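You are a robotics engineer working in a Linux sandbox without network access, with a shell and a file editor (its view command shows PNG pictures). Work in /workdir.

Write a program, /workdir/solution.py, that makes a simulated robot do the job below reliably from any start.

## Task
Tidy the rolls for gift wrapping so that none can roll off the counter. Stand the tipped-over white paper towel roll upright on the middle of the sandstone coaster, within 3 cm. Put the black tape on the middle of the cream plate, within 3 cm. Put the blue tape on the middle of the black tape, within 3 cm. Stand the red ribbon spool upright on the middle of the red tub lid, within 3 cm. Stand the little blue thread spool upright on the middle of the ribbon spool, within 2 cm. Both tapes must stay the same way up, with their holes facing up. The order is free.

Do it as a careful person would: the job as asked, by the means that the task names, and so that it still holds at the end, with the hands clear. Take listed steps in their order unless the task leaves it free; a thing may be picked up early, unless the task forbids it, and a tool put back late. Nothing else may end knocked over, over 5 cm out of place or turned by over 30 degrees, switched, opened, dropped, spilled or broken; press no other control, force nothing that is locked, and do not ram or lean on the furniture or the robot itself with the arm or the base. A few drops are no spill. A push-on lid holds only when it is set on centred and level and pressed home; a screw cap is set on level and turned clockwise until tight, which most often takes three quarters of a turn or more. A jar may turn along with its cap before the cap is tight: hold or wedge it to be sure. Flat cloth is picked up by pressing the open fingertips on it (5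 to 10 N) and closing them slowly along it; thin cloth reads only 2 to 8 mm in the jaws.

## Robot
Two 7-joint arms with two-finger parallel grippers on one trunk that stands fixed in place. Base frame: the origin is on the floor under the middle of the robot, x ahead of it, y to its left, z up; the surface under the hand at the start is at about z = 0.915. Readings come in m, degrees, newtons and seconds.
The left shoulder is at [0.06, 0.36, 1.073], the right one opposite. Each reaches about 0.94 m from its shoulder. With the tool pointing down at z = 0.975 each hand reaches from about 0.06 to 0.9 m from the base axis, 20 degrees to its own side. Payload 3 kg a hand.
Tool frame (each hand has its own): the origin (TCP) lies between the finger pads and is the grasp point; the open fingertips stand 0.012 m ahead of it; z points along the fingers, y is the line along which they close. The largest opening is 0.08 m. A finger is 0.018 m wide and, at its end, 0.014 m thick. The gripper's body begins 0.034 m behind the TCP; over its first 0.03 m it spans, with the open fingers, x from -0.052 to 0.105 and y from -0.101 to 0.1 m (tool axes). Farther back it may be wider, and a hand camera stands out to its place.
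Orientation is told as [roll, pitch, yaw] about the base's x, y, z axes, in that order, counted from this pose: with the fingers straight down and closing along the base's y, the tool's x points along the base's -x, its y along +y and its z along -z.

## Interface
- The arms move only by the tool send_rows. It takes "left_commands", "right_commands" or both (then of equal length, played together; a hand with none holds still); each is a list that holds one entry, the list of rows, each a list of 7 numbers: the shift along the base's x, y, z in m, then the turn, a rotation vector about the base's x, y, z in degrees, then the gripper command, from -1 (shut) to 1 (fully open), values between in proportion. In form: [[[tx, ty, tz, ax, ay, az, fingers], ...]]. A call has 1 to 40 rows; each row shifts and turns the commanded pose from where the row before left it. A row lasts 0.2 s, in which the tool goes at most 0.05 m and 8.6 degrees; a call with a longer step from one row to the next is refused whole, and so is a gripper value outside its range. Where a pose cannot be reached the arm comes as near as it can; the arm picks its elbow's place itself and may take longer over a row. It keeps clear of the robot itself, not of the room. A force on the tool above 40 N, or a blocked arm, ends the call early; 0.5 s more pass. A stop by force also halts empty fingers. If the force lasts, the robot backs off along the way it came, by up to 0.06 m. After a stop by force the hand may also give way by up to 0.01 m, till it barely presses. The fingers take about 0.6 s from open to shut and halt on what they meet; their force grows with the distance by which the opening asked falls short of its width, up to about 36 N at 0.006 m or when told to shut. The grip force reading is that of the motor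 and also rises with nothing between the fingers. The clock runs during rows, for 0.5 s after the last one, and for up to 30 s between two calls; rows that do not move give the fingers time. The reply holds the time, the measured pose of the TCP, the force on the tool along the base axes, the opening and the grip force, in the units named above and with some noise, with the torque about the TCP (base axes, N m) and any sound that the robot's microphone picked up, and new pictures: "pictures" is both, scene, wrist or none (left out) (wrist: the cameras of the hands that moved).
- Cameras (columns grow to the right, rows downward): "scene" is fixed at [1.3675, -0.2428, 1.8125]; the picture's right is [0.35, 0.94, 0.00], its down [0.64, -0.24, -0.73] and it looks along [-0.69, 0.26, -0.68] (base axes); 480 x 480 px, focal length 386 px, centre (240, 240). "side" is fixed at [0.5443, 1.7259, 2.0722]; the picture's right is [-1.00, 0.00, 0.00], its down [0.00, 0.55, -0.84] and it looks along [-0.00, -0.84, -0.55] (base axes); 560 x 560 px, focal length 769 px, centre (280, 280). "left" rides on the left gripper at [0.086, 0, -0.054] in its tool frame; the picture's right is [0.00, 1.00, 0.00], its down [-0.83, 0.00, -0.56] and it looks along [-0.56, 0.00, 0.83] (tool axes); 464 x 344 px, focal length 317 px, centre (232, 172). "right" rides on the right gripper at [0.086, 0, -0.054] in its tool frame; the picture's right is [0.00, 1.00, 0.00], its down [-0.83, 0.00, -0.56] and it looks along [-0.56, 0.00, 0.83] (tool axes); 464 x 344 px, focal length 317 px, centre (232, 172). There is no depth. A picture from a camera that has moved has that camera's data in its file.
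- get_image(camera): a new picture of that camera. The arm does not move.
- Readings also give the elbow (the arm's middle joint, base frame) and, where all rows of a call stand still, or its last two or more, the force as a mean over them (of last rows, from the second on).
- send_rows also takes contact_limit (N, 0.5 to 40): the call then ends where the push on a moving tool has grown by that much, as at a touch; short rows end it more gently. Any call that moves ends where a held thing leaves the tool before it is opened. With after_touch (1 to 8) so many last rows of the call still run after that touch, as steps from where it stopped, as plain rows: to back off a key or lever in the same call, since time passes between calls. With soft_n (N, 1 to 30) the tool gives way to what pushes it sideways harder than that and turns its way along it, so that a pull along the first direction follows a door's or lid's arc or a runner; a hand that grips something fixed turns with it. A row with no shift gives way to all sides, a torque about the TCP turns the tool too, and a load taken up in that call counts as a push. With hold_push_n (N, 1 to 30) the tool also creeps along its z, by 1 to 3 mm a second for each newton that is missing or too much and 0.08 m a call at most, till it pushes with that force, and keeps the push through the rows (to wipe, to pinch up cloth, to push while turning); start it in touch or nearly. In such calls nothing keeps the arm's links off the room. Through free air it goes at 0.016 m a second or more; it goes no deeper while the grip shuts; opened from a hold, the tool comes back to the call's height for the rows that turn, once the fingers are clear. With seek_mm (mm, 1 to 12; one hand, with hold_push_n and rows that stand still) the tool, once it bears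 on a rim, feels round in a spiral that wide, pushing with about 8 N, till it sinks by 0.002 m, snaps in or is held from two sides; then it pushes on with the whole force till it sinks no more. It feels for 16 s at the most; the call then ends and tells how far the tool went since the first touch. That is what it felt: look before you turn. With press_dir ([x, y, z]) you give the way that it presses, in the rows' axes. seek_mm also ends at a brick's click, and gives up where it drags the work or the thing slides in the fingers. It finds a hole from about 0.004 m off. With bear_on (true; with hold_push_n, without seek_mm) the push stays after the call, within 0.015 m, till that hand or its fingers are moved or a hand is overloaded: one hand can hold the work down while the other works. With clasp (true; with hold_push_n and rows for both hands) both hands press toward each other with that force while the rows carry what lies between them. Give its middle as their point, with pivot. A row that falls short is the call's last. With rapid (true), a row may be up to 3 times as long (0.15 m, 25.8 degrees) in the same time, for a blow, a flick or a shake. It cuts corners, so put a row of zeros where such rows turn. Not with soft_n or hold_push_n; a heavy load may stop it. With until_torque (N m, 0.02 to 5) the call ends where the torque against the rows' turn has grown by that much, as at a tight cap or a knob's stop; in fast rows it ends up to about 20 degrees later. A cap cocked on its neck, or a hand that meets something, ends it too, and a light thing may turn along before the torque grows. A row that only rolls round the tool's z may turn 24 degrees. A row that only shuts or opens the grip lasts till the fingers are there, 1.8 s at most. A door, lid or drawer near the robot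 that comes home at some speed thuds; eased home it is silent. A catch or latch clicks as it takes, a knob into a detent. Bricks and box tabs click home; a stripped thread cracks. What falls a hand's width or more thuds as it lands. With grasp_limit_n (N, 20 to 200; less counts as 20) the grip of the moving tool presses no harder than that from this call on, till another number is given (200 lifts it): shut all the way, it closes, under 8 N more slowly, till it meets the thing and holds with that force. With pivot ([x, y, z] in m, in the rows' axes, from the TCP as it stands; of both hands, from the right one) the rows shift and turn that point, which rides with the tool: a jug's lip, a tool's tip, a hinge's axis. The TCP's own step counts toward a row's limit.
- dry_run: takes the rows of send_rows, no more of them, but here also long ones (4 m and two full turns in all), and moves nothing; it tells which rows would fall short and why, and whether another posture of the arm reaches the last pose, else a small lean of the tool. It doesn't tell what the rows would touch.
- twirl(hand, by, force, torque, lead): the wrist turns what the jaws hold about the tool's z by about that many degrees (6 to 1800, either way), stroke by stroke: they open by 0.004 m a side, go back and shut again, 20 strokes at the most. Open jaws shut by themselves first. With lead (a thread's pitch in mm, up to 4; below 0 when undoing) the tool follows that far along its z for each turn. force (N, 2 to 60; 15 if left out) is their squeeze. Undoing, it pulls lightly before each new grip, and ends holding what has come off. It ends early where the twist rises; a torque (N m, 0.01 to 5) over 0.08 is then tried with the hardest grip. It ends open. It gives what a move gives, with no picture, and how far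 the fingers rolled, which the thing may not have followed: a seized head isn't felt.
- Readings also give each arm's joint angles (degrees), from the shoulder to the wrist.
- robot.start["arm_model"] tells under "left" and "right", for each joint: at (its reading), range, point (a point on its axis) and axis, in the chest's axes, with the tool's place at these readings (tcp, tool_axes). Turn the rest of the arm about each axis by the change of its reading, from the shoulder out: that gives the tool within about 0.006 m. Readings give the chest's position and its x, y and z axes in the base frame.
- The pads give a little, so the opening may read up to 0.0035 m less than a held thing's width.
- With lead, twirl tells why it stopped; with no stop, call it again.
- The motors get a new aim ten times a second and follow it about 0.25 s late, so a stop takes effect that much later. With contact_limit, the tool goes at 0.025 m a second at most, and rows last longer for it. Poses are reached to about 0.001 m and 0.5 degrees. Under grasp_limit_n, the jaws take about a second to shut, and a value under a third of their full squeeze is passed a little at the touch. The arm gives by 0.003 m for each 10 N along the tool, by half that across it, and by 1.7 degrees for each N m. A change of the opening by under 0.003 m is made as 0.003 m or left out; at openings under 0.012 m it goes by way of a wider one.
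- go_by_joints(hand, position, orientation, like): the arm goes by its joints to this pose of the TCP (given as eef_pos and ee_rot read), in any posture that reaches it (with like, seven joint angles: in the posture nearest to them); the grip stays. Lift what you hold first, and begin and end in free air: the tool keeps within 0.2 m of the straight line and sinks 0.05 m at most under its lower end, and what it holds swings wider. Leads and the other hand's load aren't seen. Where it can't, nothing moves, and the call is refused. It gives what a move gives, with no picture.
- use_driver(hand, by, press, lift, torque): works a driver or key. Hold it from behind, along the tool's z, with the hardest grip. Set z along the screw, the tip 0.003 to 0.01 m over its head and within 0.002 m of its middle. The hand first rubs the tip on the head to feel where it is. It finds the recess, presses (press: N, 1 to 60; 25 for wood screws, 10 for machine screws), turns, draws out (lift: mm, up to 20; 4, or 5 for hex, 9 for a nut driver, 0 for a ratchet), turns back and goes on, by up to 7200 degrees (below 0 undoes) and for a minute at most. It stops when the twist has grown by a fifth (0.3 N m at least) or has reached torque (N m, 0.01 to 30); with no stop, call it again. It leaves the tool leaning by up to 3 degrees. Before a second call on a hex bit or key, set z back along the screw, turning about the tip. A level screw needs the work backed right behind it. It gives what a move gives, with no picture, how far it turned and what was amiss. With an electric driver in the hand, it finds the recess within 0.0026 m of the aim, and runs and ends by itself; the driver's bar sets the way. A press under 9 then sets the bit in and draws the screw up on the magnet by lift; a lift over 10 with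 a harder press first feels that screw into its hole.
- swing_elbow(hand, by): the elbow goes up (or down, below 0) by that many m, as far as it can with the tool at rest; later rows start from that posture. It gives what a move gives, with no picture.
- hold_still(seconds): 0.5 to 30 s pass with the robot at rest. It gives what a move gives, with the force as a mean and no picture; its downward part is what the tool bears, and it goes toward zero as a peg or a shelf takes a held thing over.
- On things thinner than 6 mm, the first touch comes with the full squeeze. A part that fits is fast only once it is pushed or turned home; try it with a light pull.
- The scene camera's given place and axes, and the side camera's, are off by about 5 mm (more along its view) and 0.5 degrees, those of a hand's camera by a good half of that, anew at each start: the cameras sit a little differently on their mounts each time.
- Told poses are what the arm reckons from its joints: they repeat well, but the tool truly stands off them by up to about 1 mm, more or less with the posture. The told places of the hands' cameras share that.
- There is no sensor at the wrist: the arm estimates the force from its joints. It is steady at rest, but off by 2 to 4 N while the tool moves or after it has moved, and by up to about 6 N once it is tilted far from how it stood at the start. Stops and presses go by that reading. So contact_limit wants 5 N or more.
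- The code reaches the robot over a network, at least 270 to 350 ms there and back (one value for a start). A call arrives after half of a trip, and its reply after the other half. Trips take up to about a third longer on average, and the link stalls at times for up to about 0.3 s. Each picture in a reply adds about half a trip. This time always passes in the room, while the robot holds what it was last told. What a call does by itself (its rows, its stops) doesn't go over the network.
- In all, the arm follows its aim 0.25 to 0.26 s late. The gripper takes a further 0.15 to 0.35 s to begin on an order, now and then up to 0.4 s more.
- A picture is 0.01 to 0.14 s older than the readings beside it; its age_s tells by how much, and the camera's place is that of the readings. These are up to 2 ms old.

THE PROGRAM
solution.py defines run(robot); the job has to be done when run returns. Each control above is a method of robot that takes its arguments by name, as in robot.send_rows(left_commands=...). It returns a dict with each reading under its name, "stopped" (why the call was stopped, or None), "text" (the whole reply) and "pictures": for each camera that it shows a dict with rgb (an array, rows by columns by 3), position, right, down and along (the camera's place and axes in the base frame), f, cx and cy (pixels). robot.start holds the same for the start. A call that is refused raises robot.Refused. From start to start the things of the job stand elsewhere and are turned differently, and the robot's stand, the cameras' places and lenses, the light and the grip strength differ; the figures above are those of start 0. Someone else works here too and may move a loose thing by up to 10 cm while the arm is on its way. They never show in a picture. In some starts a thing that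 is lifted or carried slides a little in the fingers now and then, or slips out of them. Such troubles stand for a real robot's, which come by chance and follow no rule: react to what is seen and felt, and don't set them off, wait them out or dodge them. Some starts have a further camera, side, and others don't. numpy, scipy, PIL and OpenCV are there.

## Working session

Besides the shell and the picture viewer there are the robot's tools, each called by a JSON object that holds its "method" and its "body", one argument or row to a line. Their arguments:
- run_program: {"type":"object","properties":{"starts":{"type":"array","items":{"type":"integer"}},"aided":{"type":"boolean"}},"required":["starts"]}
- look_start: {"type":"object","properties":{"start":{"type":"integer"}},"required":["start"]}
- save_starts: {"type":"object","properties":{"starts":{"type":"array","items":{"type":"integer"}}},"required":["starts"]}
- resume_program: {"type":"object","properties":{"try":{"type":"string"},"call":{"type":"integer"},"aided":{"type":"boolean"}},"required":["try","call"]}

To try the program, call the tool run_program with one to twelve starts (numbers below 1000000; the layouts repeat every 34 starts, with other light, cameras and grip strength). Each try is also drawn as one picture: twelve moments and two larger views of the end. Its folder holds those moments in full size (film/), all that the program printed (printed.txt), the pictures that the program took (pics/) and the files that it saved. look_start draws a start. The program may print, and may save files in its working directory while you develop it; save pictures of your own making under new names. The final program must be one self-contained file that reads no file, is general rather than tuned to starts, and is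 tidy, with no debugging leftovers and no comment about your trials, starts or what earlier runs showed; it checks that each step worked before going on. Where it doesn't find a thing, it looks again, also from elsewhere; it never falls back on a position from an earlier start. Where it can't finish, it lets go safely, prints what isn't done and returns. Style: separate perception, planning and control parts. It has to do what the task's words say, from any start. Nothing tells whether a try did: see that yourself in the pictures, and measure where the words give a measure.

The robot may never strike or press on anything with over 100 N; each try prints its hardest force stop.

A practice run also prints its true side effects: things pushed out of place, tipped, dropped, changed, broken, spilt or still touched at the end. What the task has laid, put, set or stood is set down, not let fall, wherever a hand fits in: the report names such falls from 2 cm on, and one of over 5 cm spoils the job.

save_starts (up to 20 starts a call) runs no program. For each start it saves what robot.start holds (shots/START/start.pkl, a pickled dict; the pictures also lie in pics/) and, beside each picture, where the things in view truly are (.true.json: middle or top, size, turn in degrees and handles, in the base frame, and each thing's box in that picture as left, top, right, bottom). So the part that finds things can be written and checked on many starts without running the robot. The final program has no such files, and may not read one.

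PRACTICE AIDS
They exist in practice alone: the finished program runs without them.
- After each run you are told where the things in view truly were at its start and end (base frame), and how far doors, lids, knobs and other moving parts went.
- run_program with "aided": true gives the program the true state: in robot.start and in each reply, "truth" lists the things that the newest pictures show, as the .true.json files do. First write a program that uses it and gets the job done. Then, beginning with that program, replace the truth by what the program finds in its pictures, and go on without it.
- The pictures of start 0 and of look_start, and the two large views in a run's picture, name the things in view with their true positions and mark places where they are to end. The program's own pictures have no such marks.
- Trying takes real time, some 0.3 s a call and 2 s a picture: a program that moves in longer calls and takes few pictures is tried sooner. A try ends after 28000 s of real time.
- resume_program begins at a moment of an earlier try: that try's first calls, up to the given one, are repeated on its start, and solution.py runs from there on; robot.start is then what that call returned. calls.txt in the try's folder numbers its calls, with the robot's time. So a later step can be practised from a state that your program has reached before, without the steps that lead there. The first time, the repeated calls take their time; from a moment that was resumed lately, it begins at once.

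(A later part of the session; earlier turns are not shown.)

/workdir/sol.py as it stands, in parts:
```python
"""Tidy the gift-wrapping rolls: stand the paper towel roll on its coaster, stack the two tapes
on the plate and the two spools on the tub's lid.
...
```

```bash
cd /workdir; for s in 11 3 5 9 13 17 20 26; do echo "== $s"; grep -E "INJECT|TRUE|has_turned|best_release|SETBACK|EXC|look_closely|transfer|lower_any|limit" runs/029_start$s/log.txt | sed -E "s/'name': 'paper towel roll', //; s/'size': \[[^]]*\], //; s/, 'foot_top_z'[^}]*//; s/paper towel roll/R/g" | cut -c1-175; done
```

```text
== 11
  34.7   transfer R (617 -292 922) -> <plan 21 right g(878 -493 958)(0 -12 -14) r(610 -297 1122)(-180 -78 -149)> 5.2s
  76.6 INJECT turn -8
  76.6   best_release right -> [8.40 <(610 -296 1122)(-180 -86 -149)>] 11.6s
  98.4   has_turned right (617 -292 922) -> [ <R (609 -296 1113) l8 b30 q1.00 w0.00 err(0 -0 2) t8>] 0.8s
 106.4   best_release right -> [4.94 <(610 -296 1122)(-180 -78 -149)>] 3.2s
 116.3   has_turned right (617 -292 922) -> [ <R (617 -292 1112) l0 b82 q1.00 w0.00 err(1 -0 1) t0>] 0.8s
 124.5 TRUE before set_down {'centre': [0.617, -0.292, 1.079], 'yaw': 48.0, 'tilt': 0} <R (617 -292 1079) l0 b70 q1.00 w0.00 err(-0 0 0) t0>
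 124.5 INJECT fall toward 28.633540158394
 149.5   look_closely R [ri73 ri75 ri77] -> None 0.3s
 161.1   transfer R (615 -291 922) -> <plan 32 right g(853 -525 958)(-0 -12 35) r(609 -296 1102)(-0 78 -145)> 30.7s
 161.1   transfer R (480 -340 915) -> <plan 30 right g(853 -525 958)(-0 -12 35) r(475 -333 1095)(0 78 125)> 28.0s
 161.1   transfer R (390 -420 915) -> <plan 30 right g(853 -525 958)(-0 -12 35) r(391 -412 1095)(-0 78 80)> 28.4s
 161.1   transfer R (500 -220 915) -> <plan 32 right g(853 -525 958)(-0 -12 35) r(501 -228 1095)(0 78 -85)> 29.0s
 209.3   best_release right -> [26.64 <(608 -289 1101)(-0 78 169)>] 12.9s
 233.7   has_turned right (615 -291 922) -> [ <R (615 -290 1112) l1 b10 q1.00 w0.00 err(1 -1 -1) t180>] 0.8s
 242.4 TRUE before set_down {'centre': [0.615, -0.29, 1.081], 'yaw': -173.0, 'tilt': 180} <R (616 -291 1080) l0 b-43 q1.00 w0.00 err(1 -1 -1) t180>
== 3
  32.9   transfer R (723 -240 922) -> <plan 63 right g(862 -411 957)(0 6 166) r(717 -244 1122)(0 -84 31)> 4.3s
  32.9   transfer R (470 -180 915) -> <plan 165 right g(900 -421 958)(0 12 166) r(463 -176 1035)(-180 78 -29)> 29.0s
  32.9   transfer R (590 -190 915) -> <plan 171 right g(900 -421 958)(0 12 166) r(583 -194 1075)(0 -78 31)> 28.0s
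  32.9   transfer R (440 -480 915) -> <plan 115 right g(862 -411 957)(0 6 166) r(434 -484 1115)(0 -84 31)> 26.4s
  83.6 INJECT turn 8
  83.6   best_release right -> [27.24 <(717 -244 1122)(-173 -88 -155)>] 5.9s
 102.3   has_turned right (723 -240 922) -> [ <R (730 -237 1114) l10 b31 q1.00 w0.00 err(-1 -1 1) t170>] 0.8s
 110.1   best_release right -> [16.27 <(719 -243 1122)(-2 -82 34)>] 2.4s
 118.1   has_turned right (723 -240 922) -> [ <R (723 -239 1113) l0 b-162 q1.00 w0.00 err(-1 -0 2) t179>] 0.8s
 126.4 TRUE before set_down {'centre': [0.723, -0.24, 1.078], 'yaw': 15.0, 'tilt': 179} <R (723 -241 1080) l0 b121 q1.00 w0.00 err(0 -1 2) t179>
 126.4 INJECT fall toward 35.93822193817612
 150.4   look_closely R [ri73 ri75] -> None 0.2s
 161.2   transfer R (722 -240 922) -> <plan 33 right g(896 -371 958)(0 12 179) r(714 -238 1102)(-180 78 -16)> 3.0s
 161.2   transfer R (470 -180 915) -> <plan 21 right g(896 -371 958)(0 12 179) r(466 -173 1095)(-180 78 -61)> 28.6s
 209.5   best_release right -> [8.97 <(466 -173 1095)(179 78 -62)>] 12.5s
 235.6   has_turned right (470 -180 915) -> [ <R (473 -186 1105) l5 b122 q1.00 w0.00 err(1 -1 1) t175>] 0.8s
 246.7   best_release right -> [0.52 <(465 -170 1095)(179 83 -62)>] 1.4s
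 256.0   has_turned right (470 -180 915) -> [ <R (469 -178 1105) l1 b136 q1.00 w0.00 err(0 0 1) t180>] 0.7s
 256.0 TRUE before set_down {'centre': [0.469, -0.178, 1.104], 'yaw': -112.0, 'tilt': 180} <R (469 -178 1105) l1 b136 q1.00 w0.00 err(0 0 1) t180>
 278.0   look_closely coaster [ri112 ri114] -> None 0.0s
 284.8   look_closely R [ri116 ri118] -> None 0.2s
 297.9   transfer R (724 -241 922) -> <plan 6 right g(467 -177 1173)(0 0 50) r(724 -241 1180)(0 0 35)> 0.8s
 313.6   best_release right -> [3.18 <(724 -241 1181)(0 -0 35)>] 1.7s
 323.2   has_turned right (724 -241 922) -> [ <R (722 -241 1112) l0 b-2 q1.00 w0.00 err(-2 2 -1) t179>] 0.7s
 332.0 TRUE before set_down {'centre': [0.725, -0.242, 1.081], 'yaw': -128.0, 'tilt': 179} <R (724 -241 1080) l0 b151 q1.00 w0.00 err(-1 1 -1) t179>
== 5
  35.1   transfer R (515 -196 922) -> <plan 17 right g(819 -479 957)(0 6 166) r(508 -194 1062)(-180 84 -14)> 31.6s
  87.7 INJECT turn 8
  87.7   best_release right -> [10.65 <(509 -195 1062)(3 88 169)>] 12.6s
 110.8   has_turned right (515 -196 922) -> [ <R (512 -194 1112) l8 b-13 q1.00 w0.00 err(-1 2 2) t8>] 0.9s
 118.6   best_release right -> [3.28 <(511 -195 1062)(179 83 -15)>] 1.6s
 125.4   has_turned right (515 -196 922) -> [ <R (517 -197 1111) l1 b179 q1.00 w0.00 err(1 0 1) t1>] 0.7s
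 134.4 TRUE before set_down {'centre': [0.513, -0.196, 1.08], 'yaw': 2.0, 'tilt': 0} <R (514 -196 1081) l0 b108 q1.00 w0.00 err(1 0 1) t0>
 134.4 INJECT fall toward 55.210154943657294
 161.0   look_closely R [ri73 ri75] -> None 0.2s
 171.2   transfer R (515 -190 922) -> None 0.1s
 171.2   transfer R (350 -170 915) -> None 0.1s
 171.2   transfer R (630 -290 915) -> None 0.1s
 171.2   transfer R (440 -90 915) -> None 0.1s
 171.2   transfer R (350 -170 915) -> None 0.1s
 171.2   transfer R (630 -290 915) -> None 0.1s
 171.2   transfer R (440 -90 915) -> None 0.1s
 171.2 SETBACK in move_aside there is no way to move the R
 181.2   look_closely coaster [ri81 ri83] -> None 0.0s
 190.8   look_closely R [ri85 ri87] -> None 0.2s
 201.4   transfer R (514 -195 922) -> None 0.1s
 201.4   transfer R (350 -170 915) -> None 0.1s
 201.4   transfer R (630 -290 915) -> None 0.1s
 201.4   transfer R (440 -90 915) -> None 0.1s
 201.4   transfer R (350 -170 915) -> None 0.1s
 201.4   transfer R (630 -290 915) -> None 0.1s
 201.4   transfer R (440 -90 915) -> None 0.1s
 201.4 SETBACK in move_aside there is no way to move the R
 212.3   look_closely R [ri91 ri93] -> None 0.2s
 223.0   transfer R (514 -195 922) -> <plan 145 left g(522 45 971)(0 -11 -79) r(507 -193 1162)(0 78 161)> 5.8s
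 223.0   transfer R (350 -170 915) -> <plan 143 left g(522 45 971)(0 -11 -79) r(343 -165 1155)(0 78 146)> 8.6s
 223.0   transfer R (630 -290 915) -> <plan 150 left g(522 45 971)(0 -11 -79) r(622 -289 1155)(0 78 176)> 11.1s
 223.0   transfer R (440 -90 915) -> <plan 143 left g(522 45 971)(0 -11 -79) r(432 -89 1155)(0 78 176)> 7.3s
 273.0   best_release left -> [7.74 <(507 -193 1162)(-1 78 160)>] 5.9s
 290.2   has_turned left (514 -195 922) -> [ <R (518 -196 1111) l1 b-30 q1.00 w0.00 err(-1 -0 0) t2>] 0.7s
 299.4 TRUE before set_down {'centre': [0.515, -0.195, 1.081], 'yaw': -25.0, 'tilt': 1} <R (514 -195 1080) l0 b-55 q1.00 w0.00 err(-1 -0 -1) t1>
== 9
  35.0   transfer R (642 -314 922) -> <plan 32 right g(819 -476 958)(-0 -12 -14) r(634 -312 1062)(0 78 166)> 8.7s
  35.0   transfer R (390 -440 915) -> <plan 18 right g(819 -476 957)(0 6 166) r(390 -433 1055)(-180 84 -89)> 29.7s
  86.5 INJECT turn 14
  86.5   best_release right -> [10.88 <(390 -433 1054)(1 82 91)>] 13.5s
 113.0   has_turned right (390 -440 915) -> [ <R (389 -438 1104) l14 b-89 q1.00 w0.00 err(-1 1 0) t14>] 0.8s
 123.0   best_release right -> [1.07 <(390 -434 1054)(179 84 -90)>] 2.6s
 132.2   has_turned right (390 -440 915) -> [ <R (390 -440 1105) l0 b-123 q1.00 w0.00 err(-1 0 0) t0>] 0.8s
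 132.2 TRUE before set_down {'centre': [0.391, -0.44, 1.105], 'yaw': -72.0, 'tilt': 0} <R (390 -440 1105) l0 b-123 q1.00 w0.00 err(-1 0 0) t0>
 156.4   look_closely R [ri60 ri62] -> None 0.2s
 172.0   transfer R (642 -314 922) -> <plan 5 right g(390 -439 1173)(0 0 10) r(642 -314 1180)(0 0 25)> 0.8s
 187.2   best_release right -> [3.09 <(642 -314 1180)(0 0 40)>] 1.7s
 197.2   has_turned right (642 -314 922) -> [ <R (644 -314 1112) l1 b-162 q1.00 w0.00 err(1 3 -0) t1>] 0.9s
 206.6 TRUE before set_down {'centre': [0.643, -0.316, 1.08], 'yaw': -43.0, 'tilt': 1} <R (643 -314 1080) l1 b-162 q1.00 w0.00 err(-0 2 0) t1>
 206.6 INJECT fall toward 48.060358606044446
 217.5 SETBACK in let_go the right hand did not arrive (out of reach)
 227.0   look_closely R [le101 ri103] -> None 0.2s
 241.7   transfer R (641 -314 922) -> <plan 30 right g(607 -243 991)(0 -30 43) r(636 -319 1122)(-0 84 -137)> 3.9s
 241.7   transfer R (390 -440 915) -> <plan 33 right g(620 -230 999)(0 -30 43) r(390 -433 1095)(-0 84 88)> 12.3s
 241.7   transfer R (520 -340 915) -> <plan 31 right g(607 -242 990)(0 -24 43) r(516 -344 1115)(137 90 0)> 12.7s
 241.7   transfer R (420 -560 915) -> <plan 32 right g(607 -242 990)(0 -24 43) r(419 -554 1115)(-103 90 0)> 27.1s
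 289.0   best_release right -> [23.51 <(643 -320 1122)(5 84 -58)>] 5.6s
 306.7   has_turned right (641 -314 922) -> [ <R (638 -310 1111) l0 b-97 q1.00 w0.00 err(0 -1 -1) t180>] 0.6s
 316.1 TRUE before set_down {'centre': [0.641, -0.314, 1.082], 'yaw': -61.0, 'tilt': 180} <R (641 -315 1080) l0 b-96 q1.00 w0.00 err(0 -1 -2) t180>
== 13
  35.1   transfer R (627 -231 922) -> <plan 21 right g(821 -480 957)(-0 -6 -14) r(621 -235 1062)(-180 -84 -149)> 21.2s
  84.6 INJECT turn 8
  84.6   best_release right -> [20.89 <(623 -235 1062)(-1 76 -135)>] 8.1s
 104.7   has_turned right (627 -231 922) -> [ <R (628 -231 1112) l8 b-133 q1.00 w0.00 err(0 0 -2) t172>] 0.7s
 113.5   best_release right -> [18.38 <(622 -234 1062)(-2 84 -151)>] 3.1s
 124.2   has_turned right (627 -231 922) -> [ <R (626 -231 1111) l0 b-105 q1.00 w0.00 err(0 1 -3) t180>] 0.7s
 133.7 TRUE before set_down {'centre': [0.627, -0.232, 1.082], 'yaw': 13.0, 'tilt': 180} <R (627 -232 1079) l0 b-108 q1.00 w0.00 err(0 0 -3) t180>
 133.7 INJECT fall toward 84.06625755616602
 166.6   look_closely R [ri73 ri75 ri77] -> None 0.3s
 178.3   transfer R (628 -232 922) -> <plan 103 right g(641 -153 1179)(3 8 90) r(628 -232 1180)(0 -10 61)> 4.8s
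 200.0   best_release right -> [7.54 <(629 -232 1181)(0 -10 61)>] 1.7s
 210.8   has_turned right (628 -232 922) -> [ <R (630 -229 1112) l0 b-164 q1.00 w0.00 err(-3 2 -1) t179>] 0.7s
 220.8 TRUE before set_down {'centre': [0.63, -0.233, 1.08], 'yaw': -15.0, 'tilt': 179} <R (628 -232 1080) l0 b5 q1.00 w0.00 err(-2 1 0) t179>
== 17
  32.7   transfer R (552 -336 922) -> <plan 40 right g(898 -423 958)(0 12 166) r(545 -340 1082)(0 -78 31)> 29.2s
  32.7   transfer R (430 -450 915) -> <plan 71 right g(898 -423 958)(0 12 166) r(424 -456 1075)(0 -78 46)> 29.5s
  32.7   transfer R (430 -220 915) -> <plan 55 right g(898 -423 958)(0 12 166) r(426 -213 1035)(-180 78 -59)> 25.9s
  32.7   transfer R (520 -530 915) -> <plan 69 right g(859 -413 958)(0 12 166) r(512 -530 1115)(0 -78 1)> 26.3s
  84.1 INJECT turn 8
  84.1   best_release right -> [35.94 <(546 -331 1042)(-176 86 -40)>] 11.6s
 109.8   has_turned right (552 -336 922) -> [ <R (556 -339 1111) l10 b-43 q1.00 w0.00 err(1 -1 -3) t10>] 0.9s
 119.5   best_release right -> [1003.46 <(545 -329 1042)(-179 76 -43)>] 2.4s
 119.5 SETBACK in line_up the coaster cannot be reached with this grasp
 122.9   best_release right -> [1007.43 <(487 -480 1035)(-179 76 -73)>] 3.1s
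 122.9   best_release right -> [1008.08 <(423 -213 1035)(-179 76 -43)>] 1.7s
 122.9   best_release right -> [1007.63 <(563 -573 1035)(-179 76 -43)>] 3.2s
 122.9 SETBACK in put_aside there is no room for the R
 131.9 lower_anywhere right
 149.8   look_closely R [ri56 ri58] -> None 0.2s
 156.3   transfer R (552 -336 922) -> <plan 2 right g(548 -333 1180)(0 0 30) r(552 -336 1180)(0 0 30)> 0.8s
 171.6   best_release right -> [1.24 <(552 -336 1180)(0 -0 30)>] 1.6s
 178.7   has_turned right (552 -336 922) -> [ <R (556 -335 1112) l1 b-150 q1.00 w0.00 err(-0 2 -1) t1>] 0.8s
 187.1 TRUE before set_down {'centre': [0.553, -0.338, 1.08], 'yaw': -26.0, 'tilt': 1} <R (552 -336 1080) l1 b-150 q1.00 w0.00 err(-1 2 -0) t1>
 187.1 INJECT fall toward 44.59042224300552
 207.6   look_closely R [ri98 ri100] -> None 0.2s
 218.4   transfer R (553 -335 922) -> <plan 15 right g(777 -267 956)(0 0 44) r(548 -339 1082)(44 -90 0)> 5.7s
 242.6   best_release right -> [8.11 <(549 -339 1083)(90 -90 -46)>] 5.2s
 259.9   has_turned right (553 -335 922) -> [ <R (551 -336 1113) l0 b89 q1.00 w0.00 err(0 0 -0) t0>] 0.8s
 268.4 TRUE before set_down {'centre': [0.552, -0.335, 1.08], 'yaw': 152.0, 'tilt': 0} <R (553 -335 1080) l0 b84 q1.00 w0.00 err(1 -0 0) t0>
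== 20
  32.8   transfer R (572 -199 922) -> <plan 23 right g(870 -478 958)(-0 -12 -14) r(566 -205 1062)(-180 -78 -134)> 30.1s
  32.8   transfer R (410 -230 915) -> <plan 47 right g(889 -483 958)(0 12 166) r(412 -222 1075)(180 78 -104)> 26.4s
  32.8   transfer R (480 -120 915) -> <plan 27 right g(851 -473 957)(0 6 166) r(475 -115 1035)(-180 84 -44)> 26.2s
  32.8   transfer R (510 -300 915) -> <plan 20 right g(851 -473 957)(0 6 166) r(506 -294 1035)(-180 84 -59)> 26.0s
  81.3 INJECT turn -14
  81.3   best_release right -> [10.53 <(565 -205 1061)(-2 -88 48)>] 12.0s
 104.6   has_turned right (572 -199 922) -> [ <R (570 -200 1112) l14 b45 q1.00 w0.00 err(-0 -1 2) t14>] 0.9s
 112.9   best_release right -> [1004.95 <(567 -204 1061)(-180 -78 -135)>] 3.1s
 112.9 SETBACK in line_up the coaster cannot be reached with this grasp
 117.1   best_release right -> [1008.73 <(408 -237 1054)(-180 -78 -105)>] 3.2s
 117.1   best_release right -> [2000.00 None] 5.5s
 117.1   best_release right -> [1010.14 <(476 -126 1054)(-180 -78 -120)>] 3.4s
 117.1 SETBACK in put_aside there is no room for the R
 130.2 lower_anywhere right
 148.4   look_closely R [ri56 ri58] -> None 0.2s
 157.6   transfer R (572 -199 922) -> <plan 3 right g(565 -204 1180)(0 0 70) r(572 -199 1180)(0 0 70)> 0.9s
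 173.8   best_release right -> [1.27 <(572 -199 1181)(-0 0 70)>] 1.6s
 180.8   has_turned right (572 -199 922) -> [ <R (573 -195 1113) l0 b70 q1.00 w0.00 err(2 3 -0) t1>] 0.9s
 191.7 TRUE before set_down {'centre': [0.57, -0.202, 1.08], 'yaw': 63.0, 'tilt': 1} <R (572 -199 1080) l0 b-155 q1.00 w0.00 err(2 3 0) t1>
 191.7 INJECT fall toward 54.55623500860712
 214.5   look_closely R [ri102 ri104] -> None 0.2s
 225.0   transfer R (569 -192 922) -> <plan 40 right g(615 -130 1179)(-7 -3 33) r(569 -192 1180)(-0 -20 1)> 0.5s
 243.0   best_release right -> [3.55 <(569 -192 1181)(0 -20 17)>] 1.4s
 252.2   has_turned right (569 -192 922) -> [ <R (571 -191 1112) l1 b23 q1.00 w0.00 err(1 2 2) t1>] 0.8s
 261.1 TRUE before set_down {'centre': [0.569, -0.194, 1.079], 'yaw': 44.0, 'tilt': 1} <R (570 -192 1081) l0 b64 q1.00 w0.00 err(1 2 2) t1>
== 26
  35.6   transfer R (561 -95 922) -> <plan 20 right g(849 -374 957)(0 6 166) r(554 -93 1042)(-180 84 -14)> 29.7s
  86.9 INJECT turn -14
  86.9   best_release right -> [18.85 <(563 -102 1081)(1 -70 105)>] 14.0s
 110.0   has_turned right (561 -95 922) -> [ <R (561 -99 1111) l12 b-73 q1.00 w0.00 err(0 -1 3) t169>] 0.8s
 117.6   best_release right -> [16.30 <(558 -100 1081)(2 -82 59)>] 2.2s
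 128.3   has_turned right (561 -95 922) -> [ <R (562 -92 1112) l1 b7 q1.00 w0.00 err(0 -0 2) t179>] 0.9s
 138.1 TRUE before set_down {'centre': [0.56, -0.095, 1.077], 'yaw': 44.0, 'tilt': 179} <R (560 -96 1079) l0 b177 q1.00 w0.00 err(-0 -1 2) t179>
 138.1 INJECT fall toward 46.570824329631776
 161.9   look_closely R [ri73 ri75] -> None 0.2s
 172.3   transfer R (561 -93 922) -> <plan 9 left g(598 -46 1178)(4 13 -148) r(561 -93 1180)(0 24 -164)> 0.8s
 183.1 SETBACK in pick the R is not where it was
 189.3   look_closely coaster [ri89 ri91] -> None 0.0s
 198.8   look_closely R [ri93 ri95] -> None 0.2s
 210.2   transfer R (557 -99 922) -> <plan 48 right g(609 -37 1173)(7 -4 70) r(557 -99 1180)(0 -20 116)> 0.6s
 227.6   best_release right -> [3.49 <(557 -99 1182)(-0 -20 41)>] 1.6s
 236.0   has_turned right (557 -99 922) -> [ <R (557 -98 1113) l0 b55 q1.00 w0.00 err(-3 -1 -6) t178>] 0.6s
 247.4 TRUE before set_down {'centre': [0.56, -0.097, 1.087], 'yaw': 19.0, 'tilt': 179} <R (557 -99 1080) l0 b-16 q1.00 w0.00 err(-3 -2 -7) t179>
```

```bash
cd /workdir && cat build.sh && wc src/*.py && cat src/h_job.py
```

```text
cat src/[a-z]_*.py > sol.py
if [ "$1" = dev ]; then cat sol.py dev.py > solution.py; fi
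if [ "$1" = final ]; then cp sol.py solution.py; fi
   86   310  2532 src/a_common.py
  151   840  7212 src/b_camera.py
  335  2127 16588 src/c_things.py
   78   447  4020 src/d_relief.py
  220  1353 11551 src/d_sight.py
  130   868  6864 src/e_arm.py
  429  3032 23470 src/f_plan.py
  106   504  4814 src/g_rig.py
  379  1739 17502 src/h_job.py
 1914 11220 94553 total


# ======================================================================================
# The job
# ======================================================================================

@dataclass(frozen=True)
class Step:
    kind: Kind
    base: Kind
    tolerance: float

    def __str__(self):
        return f'the {self.kind.name} upright on the middle of the {self.base.name}'


PILES = ((Step(BLACK_TAPE, PLATE, 0.03), Step(BLUE_TAPE, BLACK_TAPE, 0.03)),
         (Step(RIBBON, LID, 0.03), Step(THREAD, RIBBON, 0.02)),
         (Step(ROLL, COASTER, 0.03),))
STEPS = sum(PILES, ())
ATTEMPTS = 8

# Poses (x, y, z, pitch, yaw) of the left hand; the right hand takes their mirror images.
SURVEY = ((0.44, 0.21, 1.40, 20, -10), (0.43, 0.58, 1.40, 20, 0), (0.58, 0.64, 1.36, 15, -65),
          (0.77, 0.58, 1.34, 38, -145), (0.79, 0.28, 1.35, 38, -172), (0.60, 0.42, 1.36, 10, -110),
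          (0.56, 0.22, 1.36, 5, -30))
REST = (0.40, 0.52, 1.36, 10, 0)
COUNTER_MIDDLE, COUNTER_EXTENT = np.array([0.62, 0., COUNTER_Z]), (0.42, 0.8)


def mirrored(hand, x, y, z, pitch, yaw):
    return Pose.from_reading([x, SIDE[hand] * y, z], [0, pitch, SIDE[hand] * yaw])


class Job:
    """Ties perception, planning and control together."""

    def __init__(self, robot):
        self.rig = Rig(robot)
        self.cameras, self.scene = Cameras(self.rig), Scene(self.rig)
        self.things, self.lost = self.scene.things, self.scene.lost
        self.planner, self.dropped = None, set()

    # ---- Looking -----------------------------------------------------------------------

    def sweep(self, take):
        """Shots of the whole counter, taken with both hands well above everything on it."""
        self.rig.move_both({hand: self.rig.pose(hand).at_height(1.35) for hand in HANDS})
        shots = []
        for pose in SURVEY:
            self.rig.move_both({hand: mirrored(hand, *pose) for hand in HANDS})
            shots += [take(hand) for hand in HANDS]
        self.rig.move_both({hand: mirrored(hand, *REST) for hand in HANDS})
        for hand in HANDS:
            self.rig.raise_elbow(hand)
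        return shots + [take(camera) for camera in self.cameras.fixed]

    def survey(self):
        shots = self.cameras.calibrated(self.sweep(self.cameras.raw))
        from_hands = [shot for shot in shots if shot.camera in HANDS]
        for kind in (PLATE, COASTER, LID) + MOVABLE:
            self.scene.find(kind, from_hands, COUNTER_MIDDLE, COUNTER_EXTENT)
        self.planner = Planner(self.rig, Clutter(Relief(shots, self.things.values())), self.things)

    def turn_to(self, target, hands=HANDS, seen_from=()):
        """Point the camera of the nearer of these hands at the target. Returns that hand, in a list."""
        for hand in sorted(hands, key=lambda hand: -SIDE[hand] * target.centre[1]):
            pose = self.planner.viewpoint(hand, target, seen_from)
            if pose:
                self.go(hand, pose)
                return [hand]
        return []

    def find_again(self, kind):
        """Look for a thing from several sides of where it should be, and then everywhere."""
        shots, found = [], None
        if kind in self.things:
            spot = self.things[kind]
            for extent in (None, 0.16, 0.32):
                shots += self.cameras.take(self.turn_to(spot, seen_from=[shot.origin for shot in shots]))
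                if extent and (found := self.scene.find(kind, shots, spot.centre, extent)):
                    break
        if not found:
            self.rest()
            shots += self.sweep(self.cameras.take_one)
            if not self.scene.find(kind, shots, COUNTER_MIDDLE, COUNTER_EXTENT):
                raise Setback(f'the {kind.name} is nowhere to be seen')
        self.scene.look_closely(kind, shots)

    def sight(self, kind, cameras):
        """Where a thing is now, or None. If it has moved, it is followed for as long as it still does."""
        misses = 0
        for _ in range(8):
            before = self.things[kind]
            seen = self.scene.track(kind, self.cameras.take(cameras))
            misses += not seen
            if misses > 1 or seen and gap(seen.centre, before.centre) < 0.006:
                break
        return seen

    def still_at(self, base, seat, tolerance, watcher):
        """Whether the base under a load is where it was. If it is hidden, the free hand looks again."""
        seen = self.sight(base, self.cameras.names)
        if not seen:
            self.turn_to(self.things[base], [watcher], [self.rig.pose(watcher).to_base(CAMERA_PLACE)])
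            seen = self.sight(base, self.cameras.names)
        if not seen:
            raise Setback(f'the {base.name} is not where it was')
        return gap(seen.seat, seat) < tolerance

    # ---- Moving ------------------------------------------------------------------------

    def go(self, hand, pose):
        cost, waypoints, _ = self.planner.route(hand, pose, FULL_OPENING)
        if cost > BARRED:
            raise Setback(f'the {hand} hand has no clear way')
        self.rig.move(hand, waypoints)

    def rest(self, hands=HANDS):
        for hand in sorted(hands, key=lambda hand: -self.rig.pose(hand).p[2]):
            pose = mirrored(hand, *REST)
            if np.linalg.norm(self.rig.pose(hand).p - pose.p) > 0.02:
                self.rig.move(hand, self.planner.route(hand, pose, FULL_OPENING)[1])
                self.rig.raise_elbow(hand)

    def approach(self, hand, kind, grasp):
        """Come up to a thing while watching it. Returns the grasp as last aimed; None if it has moved."""
        planned = self.things[kind]
        self.rig.jaws[hand] = clear_opening(kind)
        self.go(hand, grasp.back(grasp.look_from))
        for distance in (grasp.pause_at, grasp.pause_at - 0.008):
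            seen = self.sight(kind, [hand] + self.cameras.fixed * (kind is ROLL))
            aimed = grasp.following(planned, seen or planned)
            shift, swing = grasp.pose.step_to(aimed.pose)
            if not seen or np.linalg.norm(shift) > 0.015 or np.linalg.norm(swing) > 8:
                return None
            self.rig.move(hand, [aimed.back(distance)], self.rig.CAREFUL)
        return aimed

    def grip(self, hand, kind, pose):
        """Go in and shut the jaws. Returns whether they hold the thing."""
        rig = self.rig
        if not rig.ease_in(hand, pose):
            return False
        rig.set_jaws(hand, 0.)
        if rig.fits(hand, self.things[kind].into_tool(rig.pose(hand))):
            return True
        rig.set_jaws(hand, clear_opening(kind))
        return False

    def pick(self, hand, kind, grasp):
        """Take a thing and lift it. After a miss it is looked for again, and taken in another way."""
        rig, place = self.rig, self.things[kind].centre
        aimed = self.approach(hand, kind, grasp)
        if not (aimed and self.grip(hand, kind, aimed.pose)):
            self.lost.add(kind)
            self.planner.failed_grasps.append((place, grasp.pose))
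            rig.move(hand, [(aimed or grasp).back(grasp.look_from)], rig.CAREFUL)
            raise Setback(f'the {kind.name} is not {"between the jaws" if aimed else "where it was"}')
        rig.loads[hand] = self.things.pop(kind).into_tool(rig.pose(hand))
        rig.move(hand, [aimed.lifted()], rig.CAREFUL)

    def draw_out(self, thing):
        """Hook a tape by its hole and draw it into the open. Returns False if there is no way."""
        way = self.planner.way_out(thing)
        if not way:
            return False
        rig, (hand, (above, inside, out, _)) = self.rig, way
        rig.jaws[hand] = 0.
        self.go(hand, above)
        self.lost.add(thing.kind)
        for _ in range(3 if rig.ease_in(hand, inside) else 0):
            if rig.ease_in(hand, out):
                break
        rig.move(hand, [backed(rig.pose(hand), 0.06)], rig.CAREFUL)
        rig.set_jaws(hand, FULL_OPENING)
        return True

    def has_turned(self, hand, seat):
        """Whether a roll is seen to have turned in the jaws. Let go aslant, it would fall over."""
        rig, load = self.rig, self.rig.loads[hand]
        if load.kind is not ROLL:
            return False
        self.turn_to(Thing(COASTER, seat), [other(hand)])
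        shots = self.cameras.take(self.cameras.names)
        rig.loads[hand] = seen_in_jaws(shots, rig.pose(hand), load, rig.opening(hand))
        return rig.loads[hand].axis @ load.axis < np.cos(np.radians(4))

    def carry(self, hand, seat, as_it_is=False):
        """Bring the load to a little above the seat. Returns False if there is no way."""
        for _ in range(4):
            self.rest([other(hand)])
            cost, _, waypoints = self.planner.best_release(hand, seat, as_it_is)
            if cost > BARRED:
                return False
            self.rig.move(hand, waypoints)
            if not self.has_turned(hand, seat):
                return True
        return False

    def over(self, hand, seat, height):
        """The hand's pose with the load at this height over the seat."""
        return rested_on(self.rig.pose(hand), self.rig.loads[hand], seat).shifted(UP * height)

    def line_up(self, hand, base):
        """Bring the load close over the middle of the base, wherever that is by then."""
        for tolerance in (0.01, 0.013, 0.016, 0.019):
            seat = self.things[base].seat
            if not self.carry(hand, seat):
                raise Setback(f'the {base.name} cannot be reached with this grasp')
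            self.turn_to(self.things[base], [other(hand)])
            if self.still_at(base, seat, tolerance, other(hand)):
                self.rig.feel(hand, self.over(hand, seat, 0.018), 6)
                if self.still_at(base, seat, tolerance, other(hand)):
                    return seat
                self.rig.move(hand, [self.over(hand, seat, LIFT)], self.rig.CAREFUL)
        raise Setback(f'the {base.name} keeps moving')

    def set_down(self, hand, seat):
        """Lower the load until it is felt to stand, let go and draw back."""
        rig, load, down = self.rig, self.rig.loads[hand], self.over(hand, seat, 0)
        for _ in range(3):
            before = rig.pose(hand).p[2]
            if not rig.feel(hand, down.shifted(-UP * 0.016), 6):
                rig.move(hand, [down.shifted(UP * LIFT)], rig.CAREFUL)
                raise Setback(f'nothing was felt under the {load.kind.name}')
            height = rig.pose(hand).p[2]
            if height < down.p[2] + 0.003 or before - height < 0.003:
                break
        self.dropped.discard(load.kind)
        self.let_go(hand, load.out_of_tool(down))

    def let_go(self, hand, thing):
        """Open the jaws on the thing, which is then in doubt until it is seen, and draw back."""
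        rig, kind = self.rig, thing.kind
        rig.loads[hand], self.things[kind] = None, thing
        self.lost.add(kind)
        rig.set_jaws(hand, clear_opening(kind))
        for by in (0.014, 0.046):
            rig.move(hand, [backed(rig.pose(hand), by)], rig.CAREFUL)
        if farther := self.planner.retreat(hand, 0.06):
            rig.move(hand, [farther], rig.LADEN)

    def spare_places(self, thing, near):
        """Pairs of a spot on the open counter and whether a lying thing is to stay lying there."""
        spots = self.planner.free_spots(thing.kind, near)
        return [(spot, as_it_is) for as_it_is in (False, True)[:1 + (thing.lean > 55)] for spot in spots]

    def put_aside(self, hand, places=None):
        held = self.rig.held(hand)
        for spot, as_it_is in places or self.spare_places(held, held.centre):
            if self.carry(hand, spot, as_it_is):
                return self.set_down(hand, spot)
        raise Setback(f'there is no room for the {held.kind.name}')

    def lower_anywhere(self, hand):
        """Lower the load where it is until it is felt to rest on something."""
        held = self.rig.held(hand)
        self.rig.feel(hand, self.over(hand, np.r_[held.centre[:2], COUNTER_Z], -0.02), 6)
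        self.dropped.add(held.kind)
        self.let_go(hand, self.rig.held(hand))

    def give_up_load(self, hand):
        """Open a hand whose load is gone. What fell has to be set down properly, wherever it landed."""
        held = self.rig.held(hand)
        self.dropped.add(held.kind)
        height = self.planner.floor_under(held) + held.half_height
        self.let_go(hand, replace(held, centre=np.r_[held.centre[:2], height]))

    def free_hands(self):
        """Leave no hand holding anything, nor shut after its load has slipped out."""
        for hand, way in itertools.product(HANDS, (self.put_aside, self.lower_anywhere, self.give_up_load)):
            if self.rig.loads[hand]:
                self.rig.set_jaws(hand, 0.)
                self.guarded(self.give_up_load if self.rig.is_empty(hand) else way, hand)

    # ---- Deciding ----------------------------------------------------------------------

    def guarded(self, action, *arguments):
        """Run an action. Whatever goes wrong in it is told, and the job goes on from there."""
        try:
            action(*arguments)
        except Exception as trouble:
            print(f'{self.rig.reading["time_s"]:.0f} s: {trouble}')

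    def done(self, step):
        thing, base = self.things.get(step.kind), self.things.get(step.base)
        return bool(thing and base and not self.lost & {step.kind, step.base} and thing.lean < 10
                    and rests_on(thing, base) and gap(thing.centre, base.centre) < 0.7 * step.tolerance)

    def in_the_way(self, step):
        """A thing that has to go first, because it lies on the one to be moved or on its place."""
        seat = self.things[step.base].seat
        goal = Thing(step.kind, seat + UP * step.kind.height / 2)
        others = [thing for kind, thing in self.things.items()
                  if kind in MOVABLE and kind not in (step.kind, step.base)]
        blocking = self.scene.pile_on(self.things[step.kind]) + [
            thing for thing in others if thing.centre[2] > seat[2]
            and distance_from(goal, np.r_[thing.rims(), [thing.centre]]).min() < 0]
        return max(blocking, key=lambda thing: thing.centre[2], default=None)

    def move_aside(self, thing, toward):
        for place in self.spare_places(thing, toward):
            plan = self.planner.transfer(thing, *place)
            if plan:
                self.pick(plan.hand, thing.kind, plan.grasp)
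                return self.put_aside(plan.hand, [place])
        self.lost.add(thing.kind)
        if not self.draw_out(thing):
            raise Setback(f'there is no way to move the {thing.kind.name}')

    def attempt(self, step):
        """Carry out a step, or else move the thing that hinders it."""
        for kind in (step.base, step.kind):
            if kind in self.lost:
                self.find_again(kind)
        if self.done(step) and step.kind not in self.dropped:
            return
        thing, base = self.things[step.kind], self.things[step.base]
        self.rest()
        blocker = self.in_the_way(step)
        if blocker:
            return self.move_aside(blocker, blocker.centre)
        plan = self.planner.transfer(thing, base.seat)
        if not plan:
            return self.move_aside(thing, (thing.centre + base.centre) / 2)
        if plan.grasp.cost > TIGHT and self.draw_out(thing):
            return
        easier, spot = self.planner.stopover(thing, base.seat, plan)
        if easier:
            self.pick(easier.hand, step.kind, easier.grasp)
            return self.put_aside(easier.hand, [(spot, False)])
        self.pick(plan.hand, step.kind, plan.grasp)
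        self.set_down(plan.hand, self.line_up(plan.hand, step.base))
        self.scene.confirm(step.kind, self.cameras.take(HANDS))

    def inspect(self):
        """Look at each finished pile once more, from the top down."""
        self.rest()
        for pile in PILES:
            steps = [step for step in pile if self.done(step)]
            if not steps:
                continue
            shots = self.cameras.take(self.turn_to(self.things[steps[-1].kind]) + self.cameras.fixed)
            for step in steps:
                if step.kind.radius < 0.9 * step.base.radius:
                    self.scene.track(step.base, shots)
            self.scene.confirm(steps[-1].kind, shots)
        self.rest()

    def next_step(self, tries):
        """The first step that is not done, unless it or the one that it builds on was given up."""
        for pile in PILES:
            step = next((step for step in pile if not self.done(step)
                         or step.kind in self.dropped and tries[step] < ATTEMPTS / 2), None)
            if step and tries[step] < ATTEMPTS:
                return step
        return None

    def work(self):
        """Go on until a last look at the piles leaves nothing that can still be done."""
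        self.survey()
        tries, inspected = dict.fromkeys(STEPS, 0), False
        while (step := self.next_step(tries)) or not inspected:
            inspected = step is None
            if step:
                tries[step] += 1
                self.guarded(self.attempt, step)
            else:
                self.guarded(self.inspect)
            self.free_hands()
        self.guarded(self.rest)


def run(robot):
    job = Job(robot)
    job.guarded(job.work)
    for step in STEPS:
        print(f'{"Done" if job.done(step) else "NOT done"}: {step}')
```

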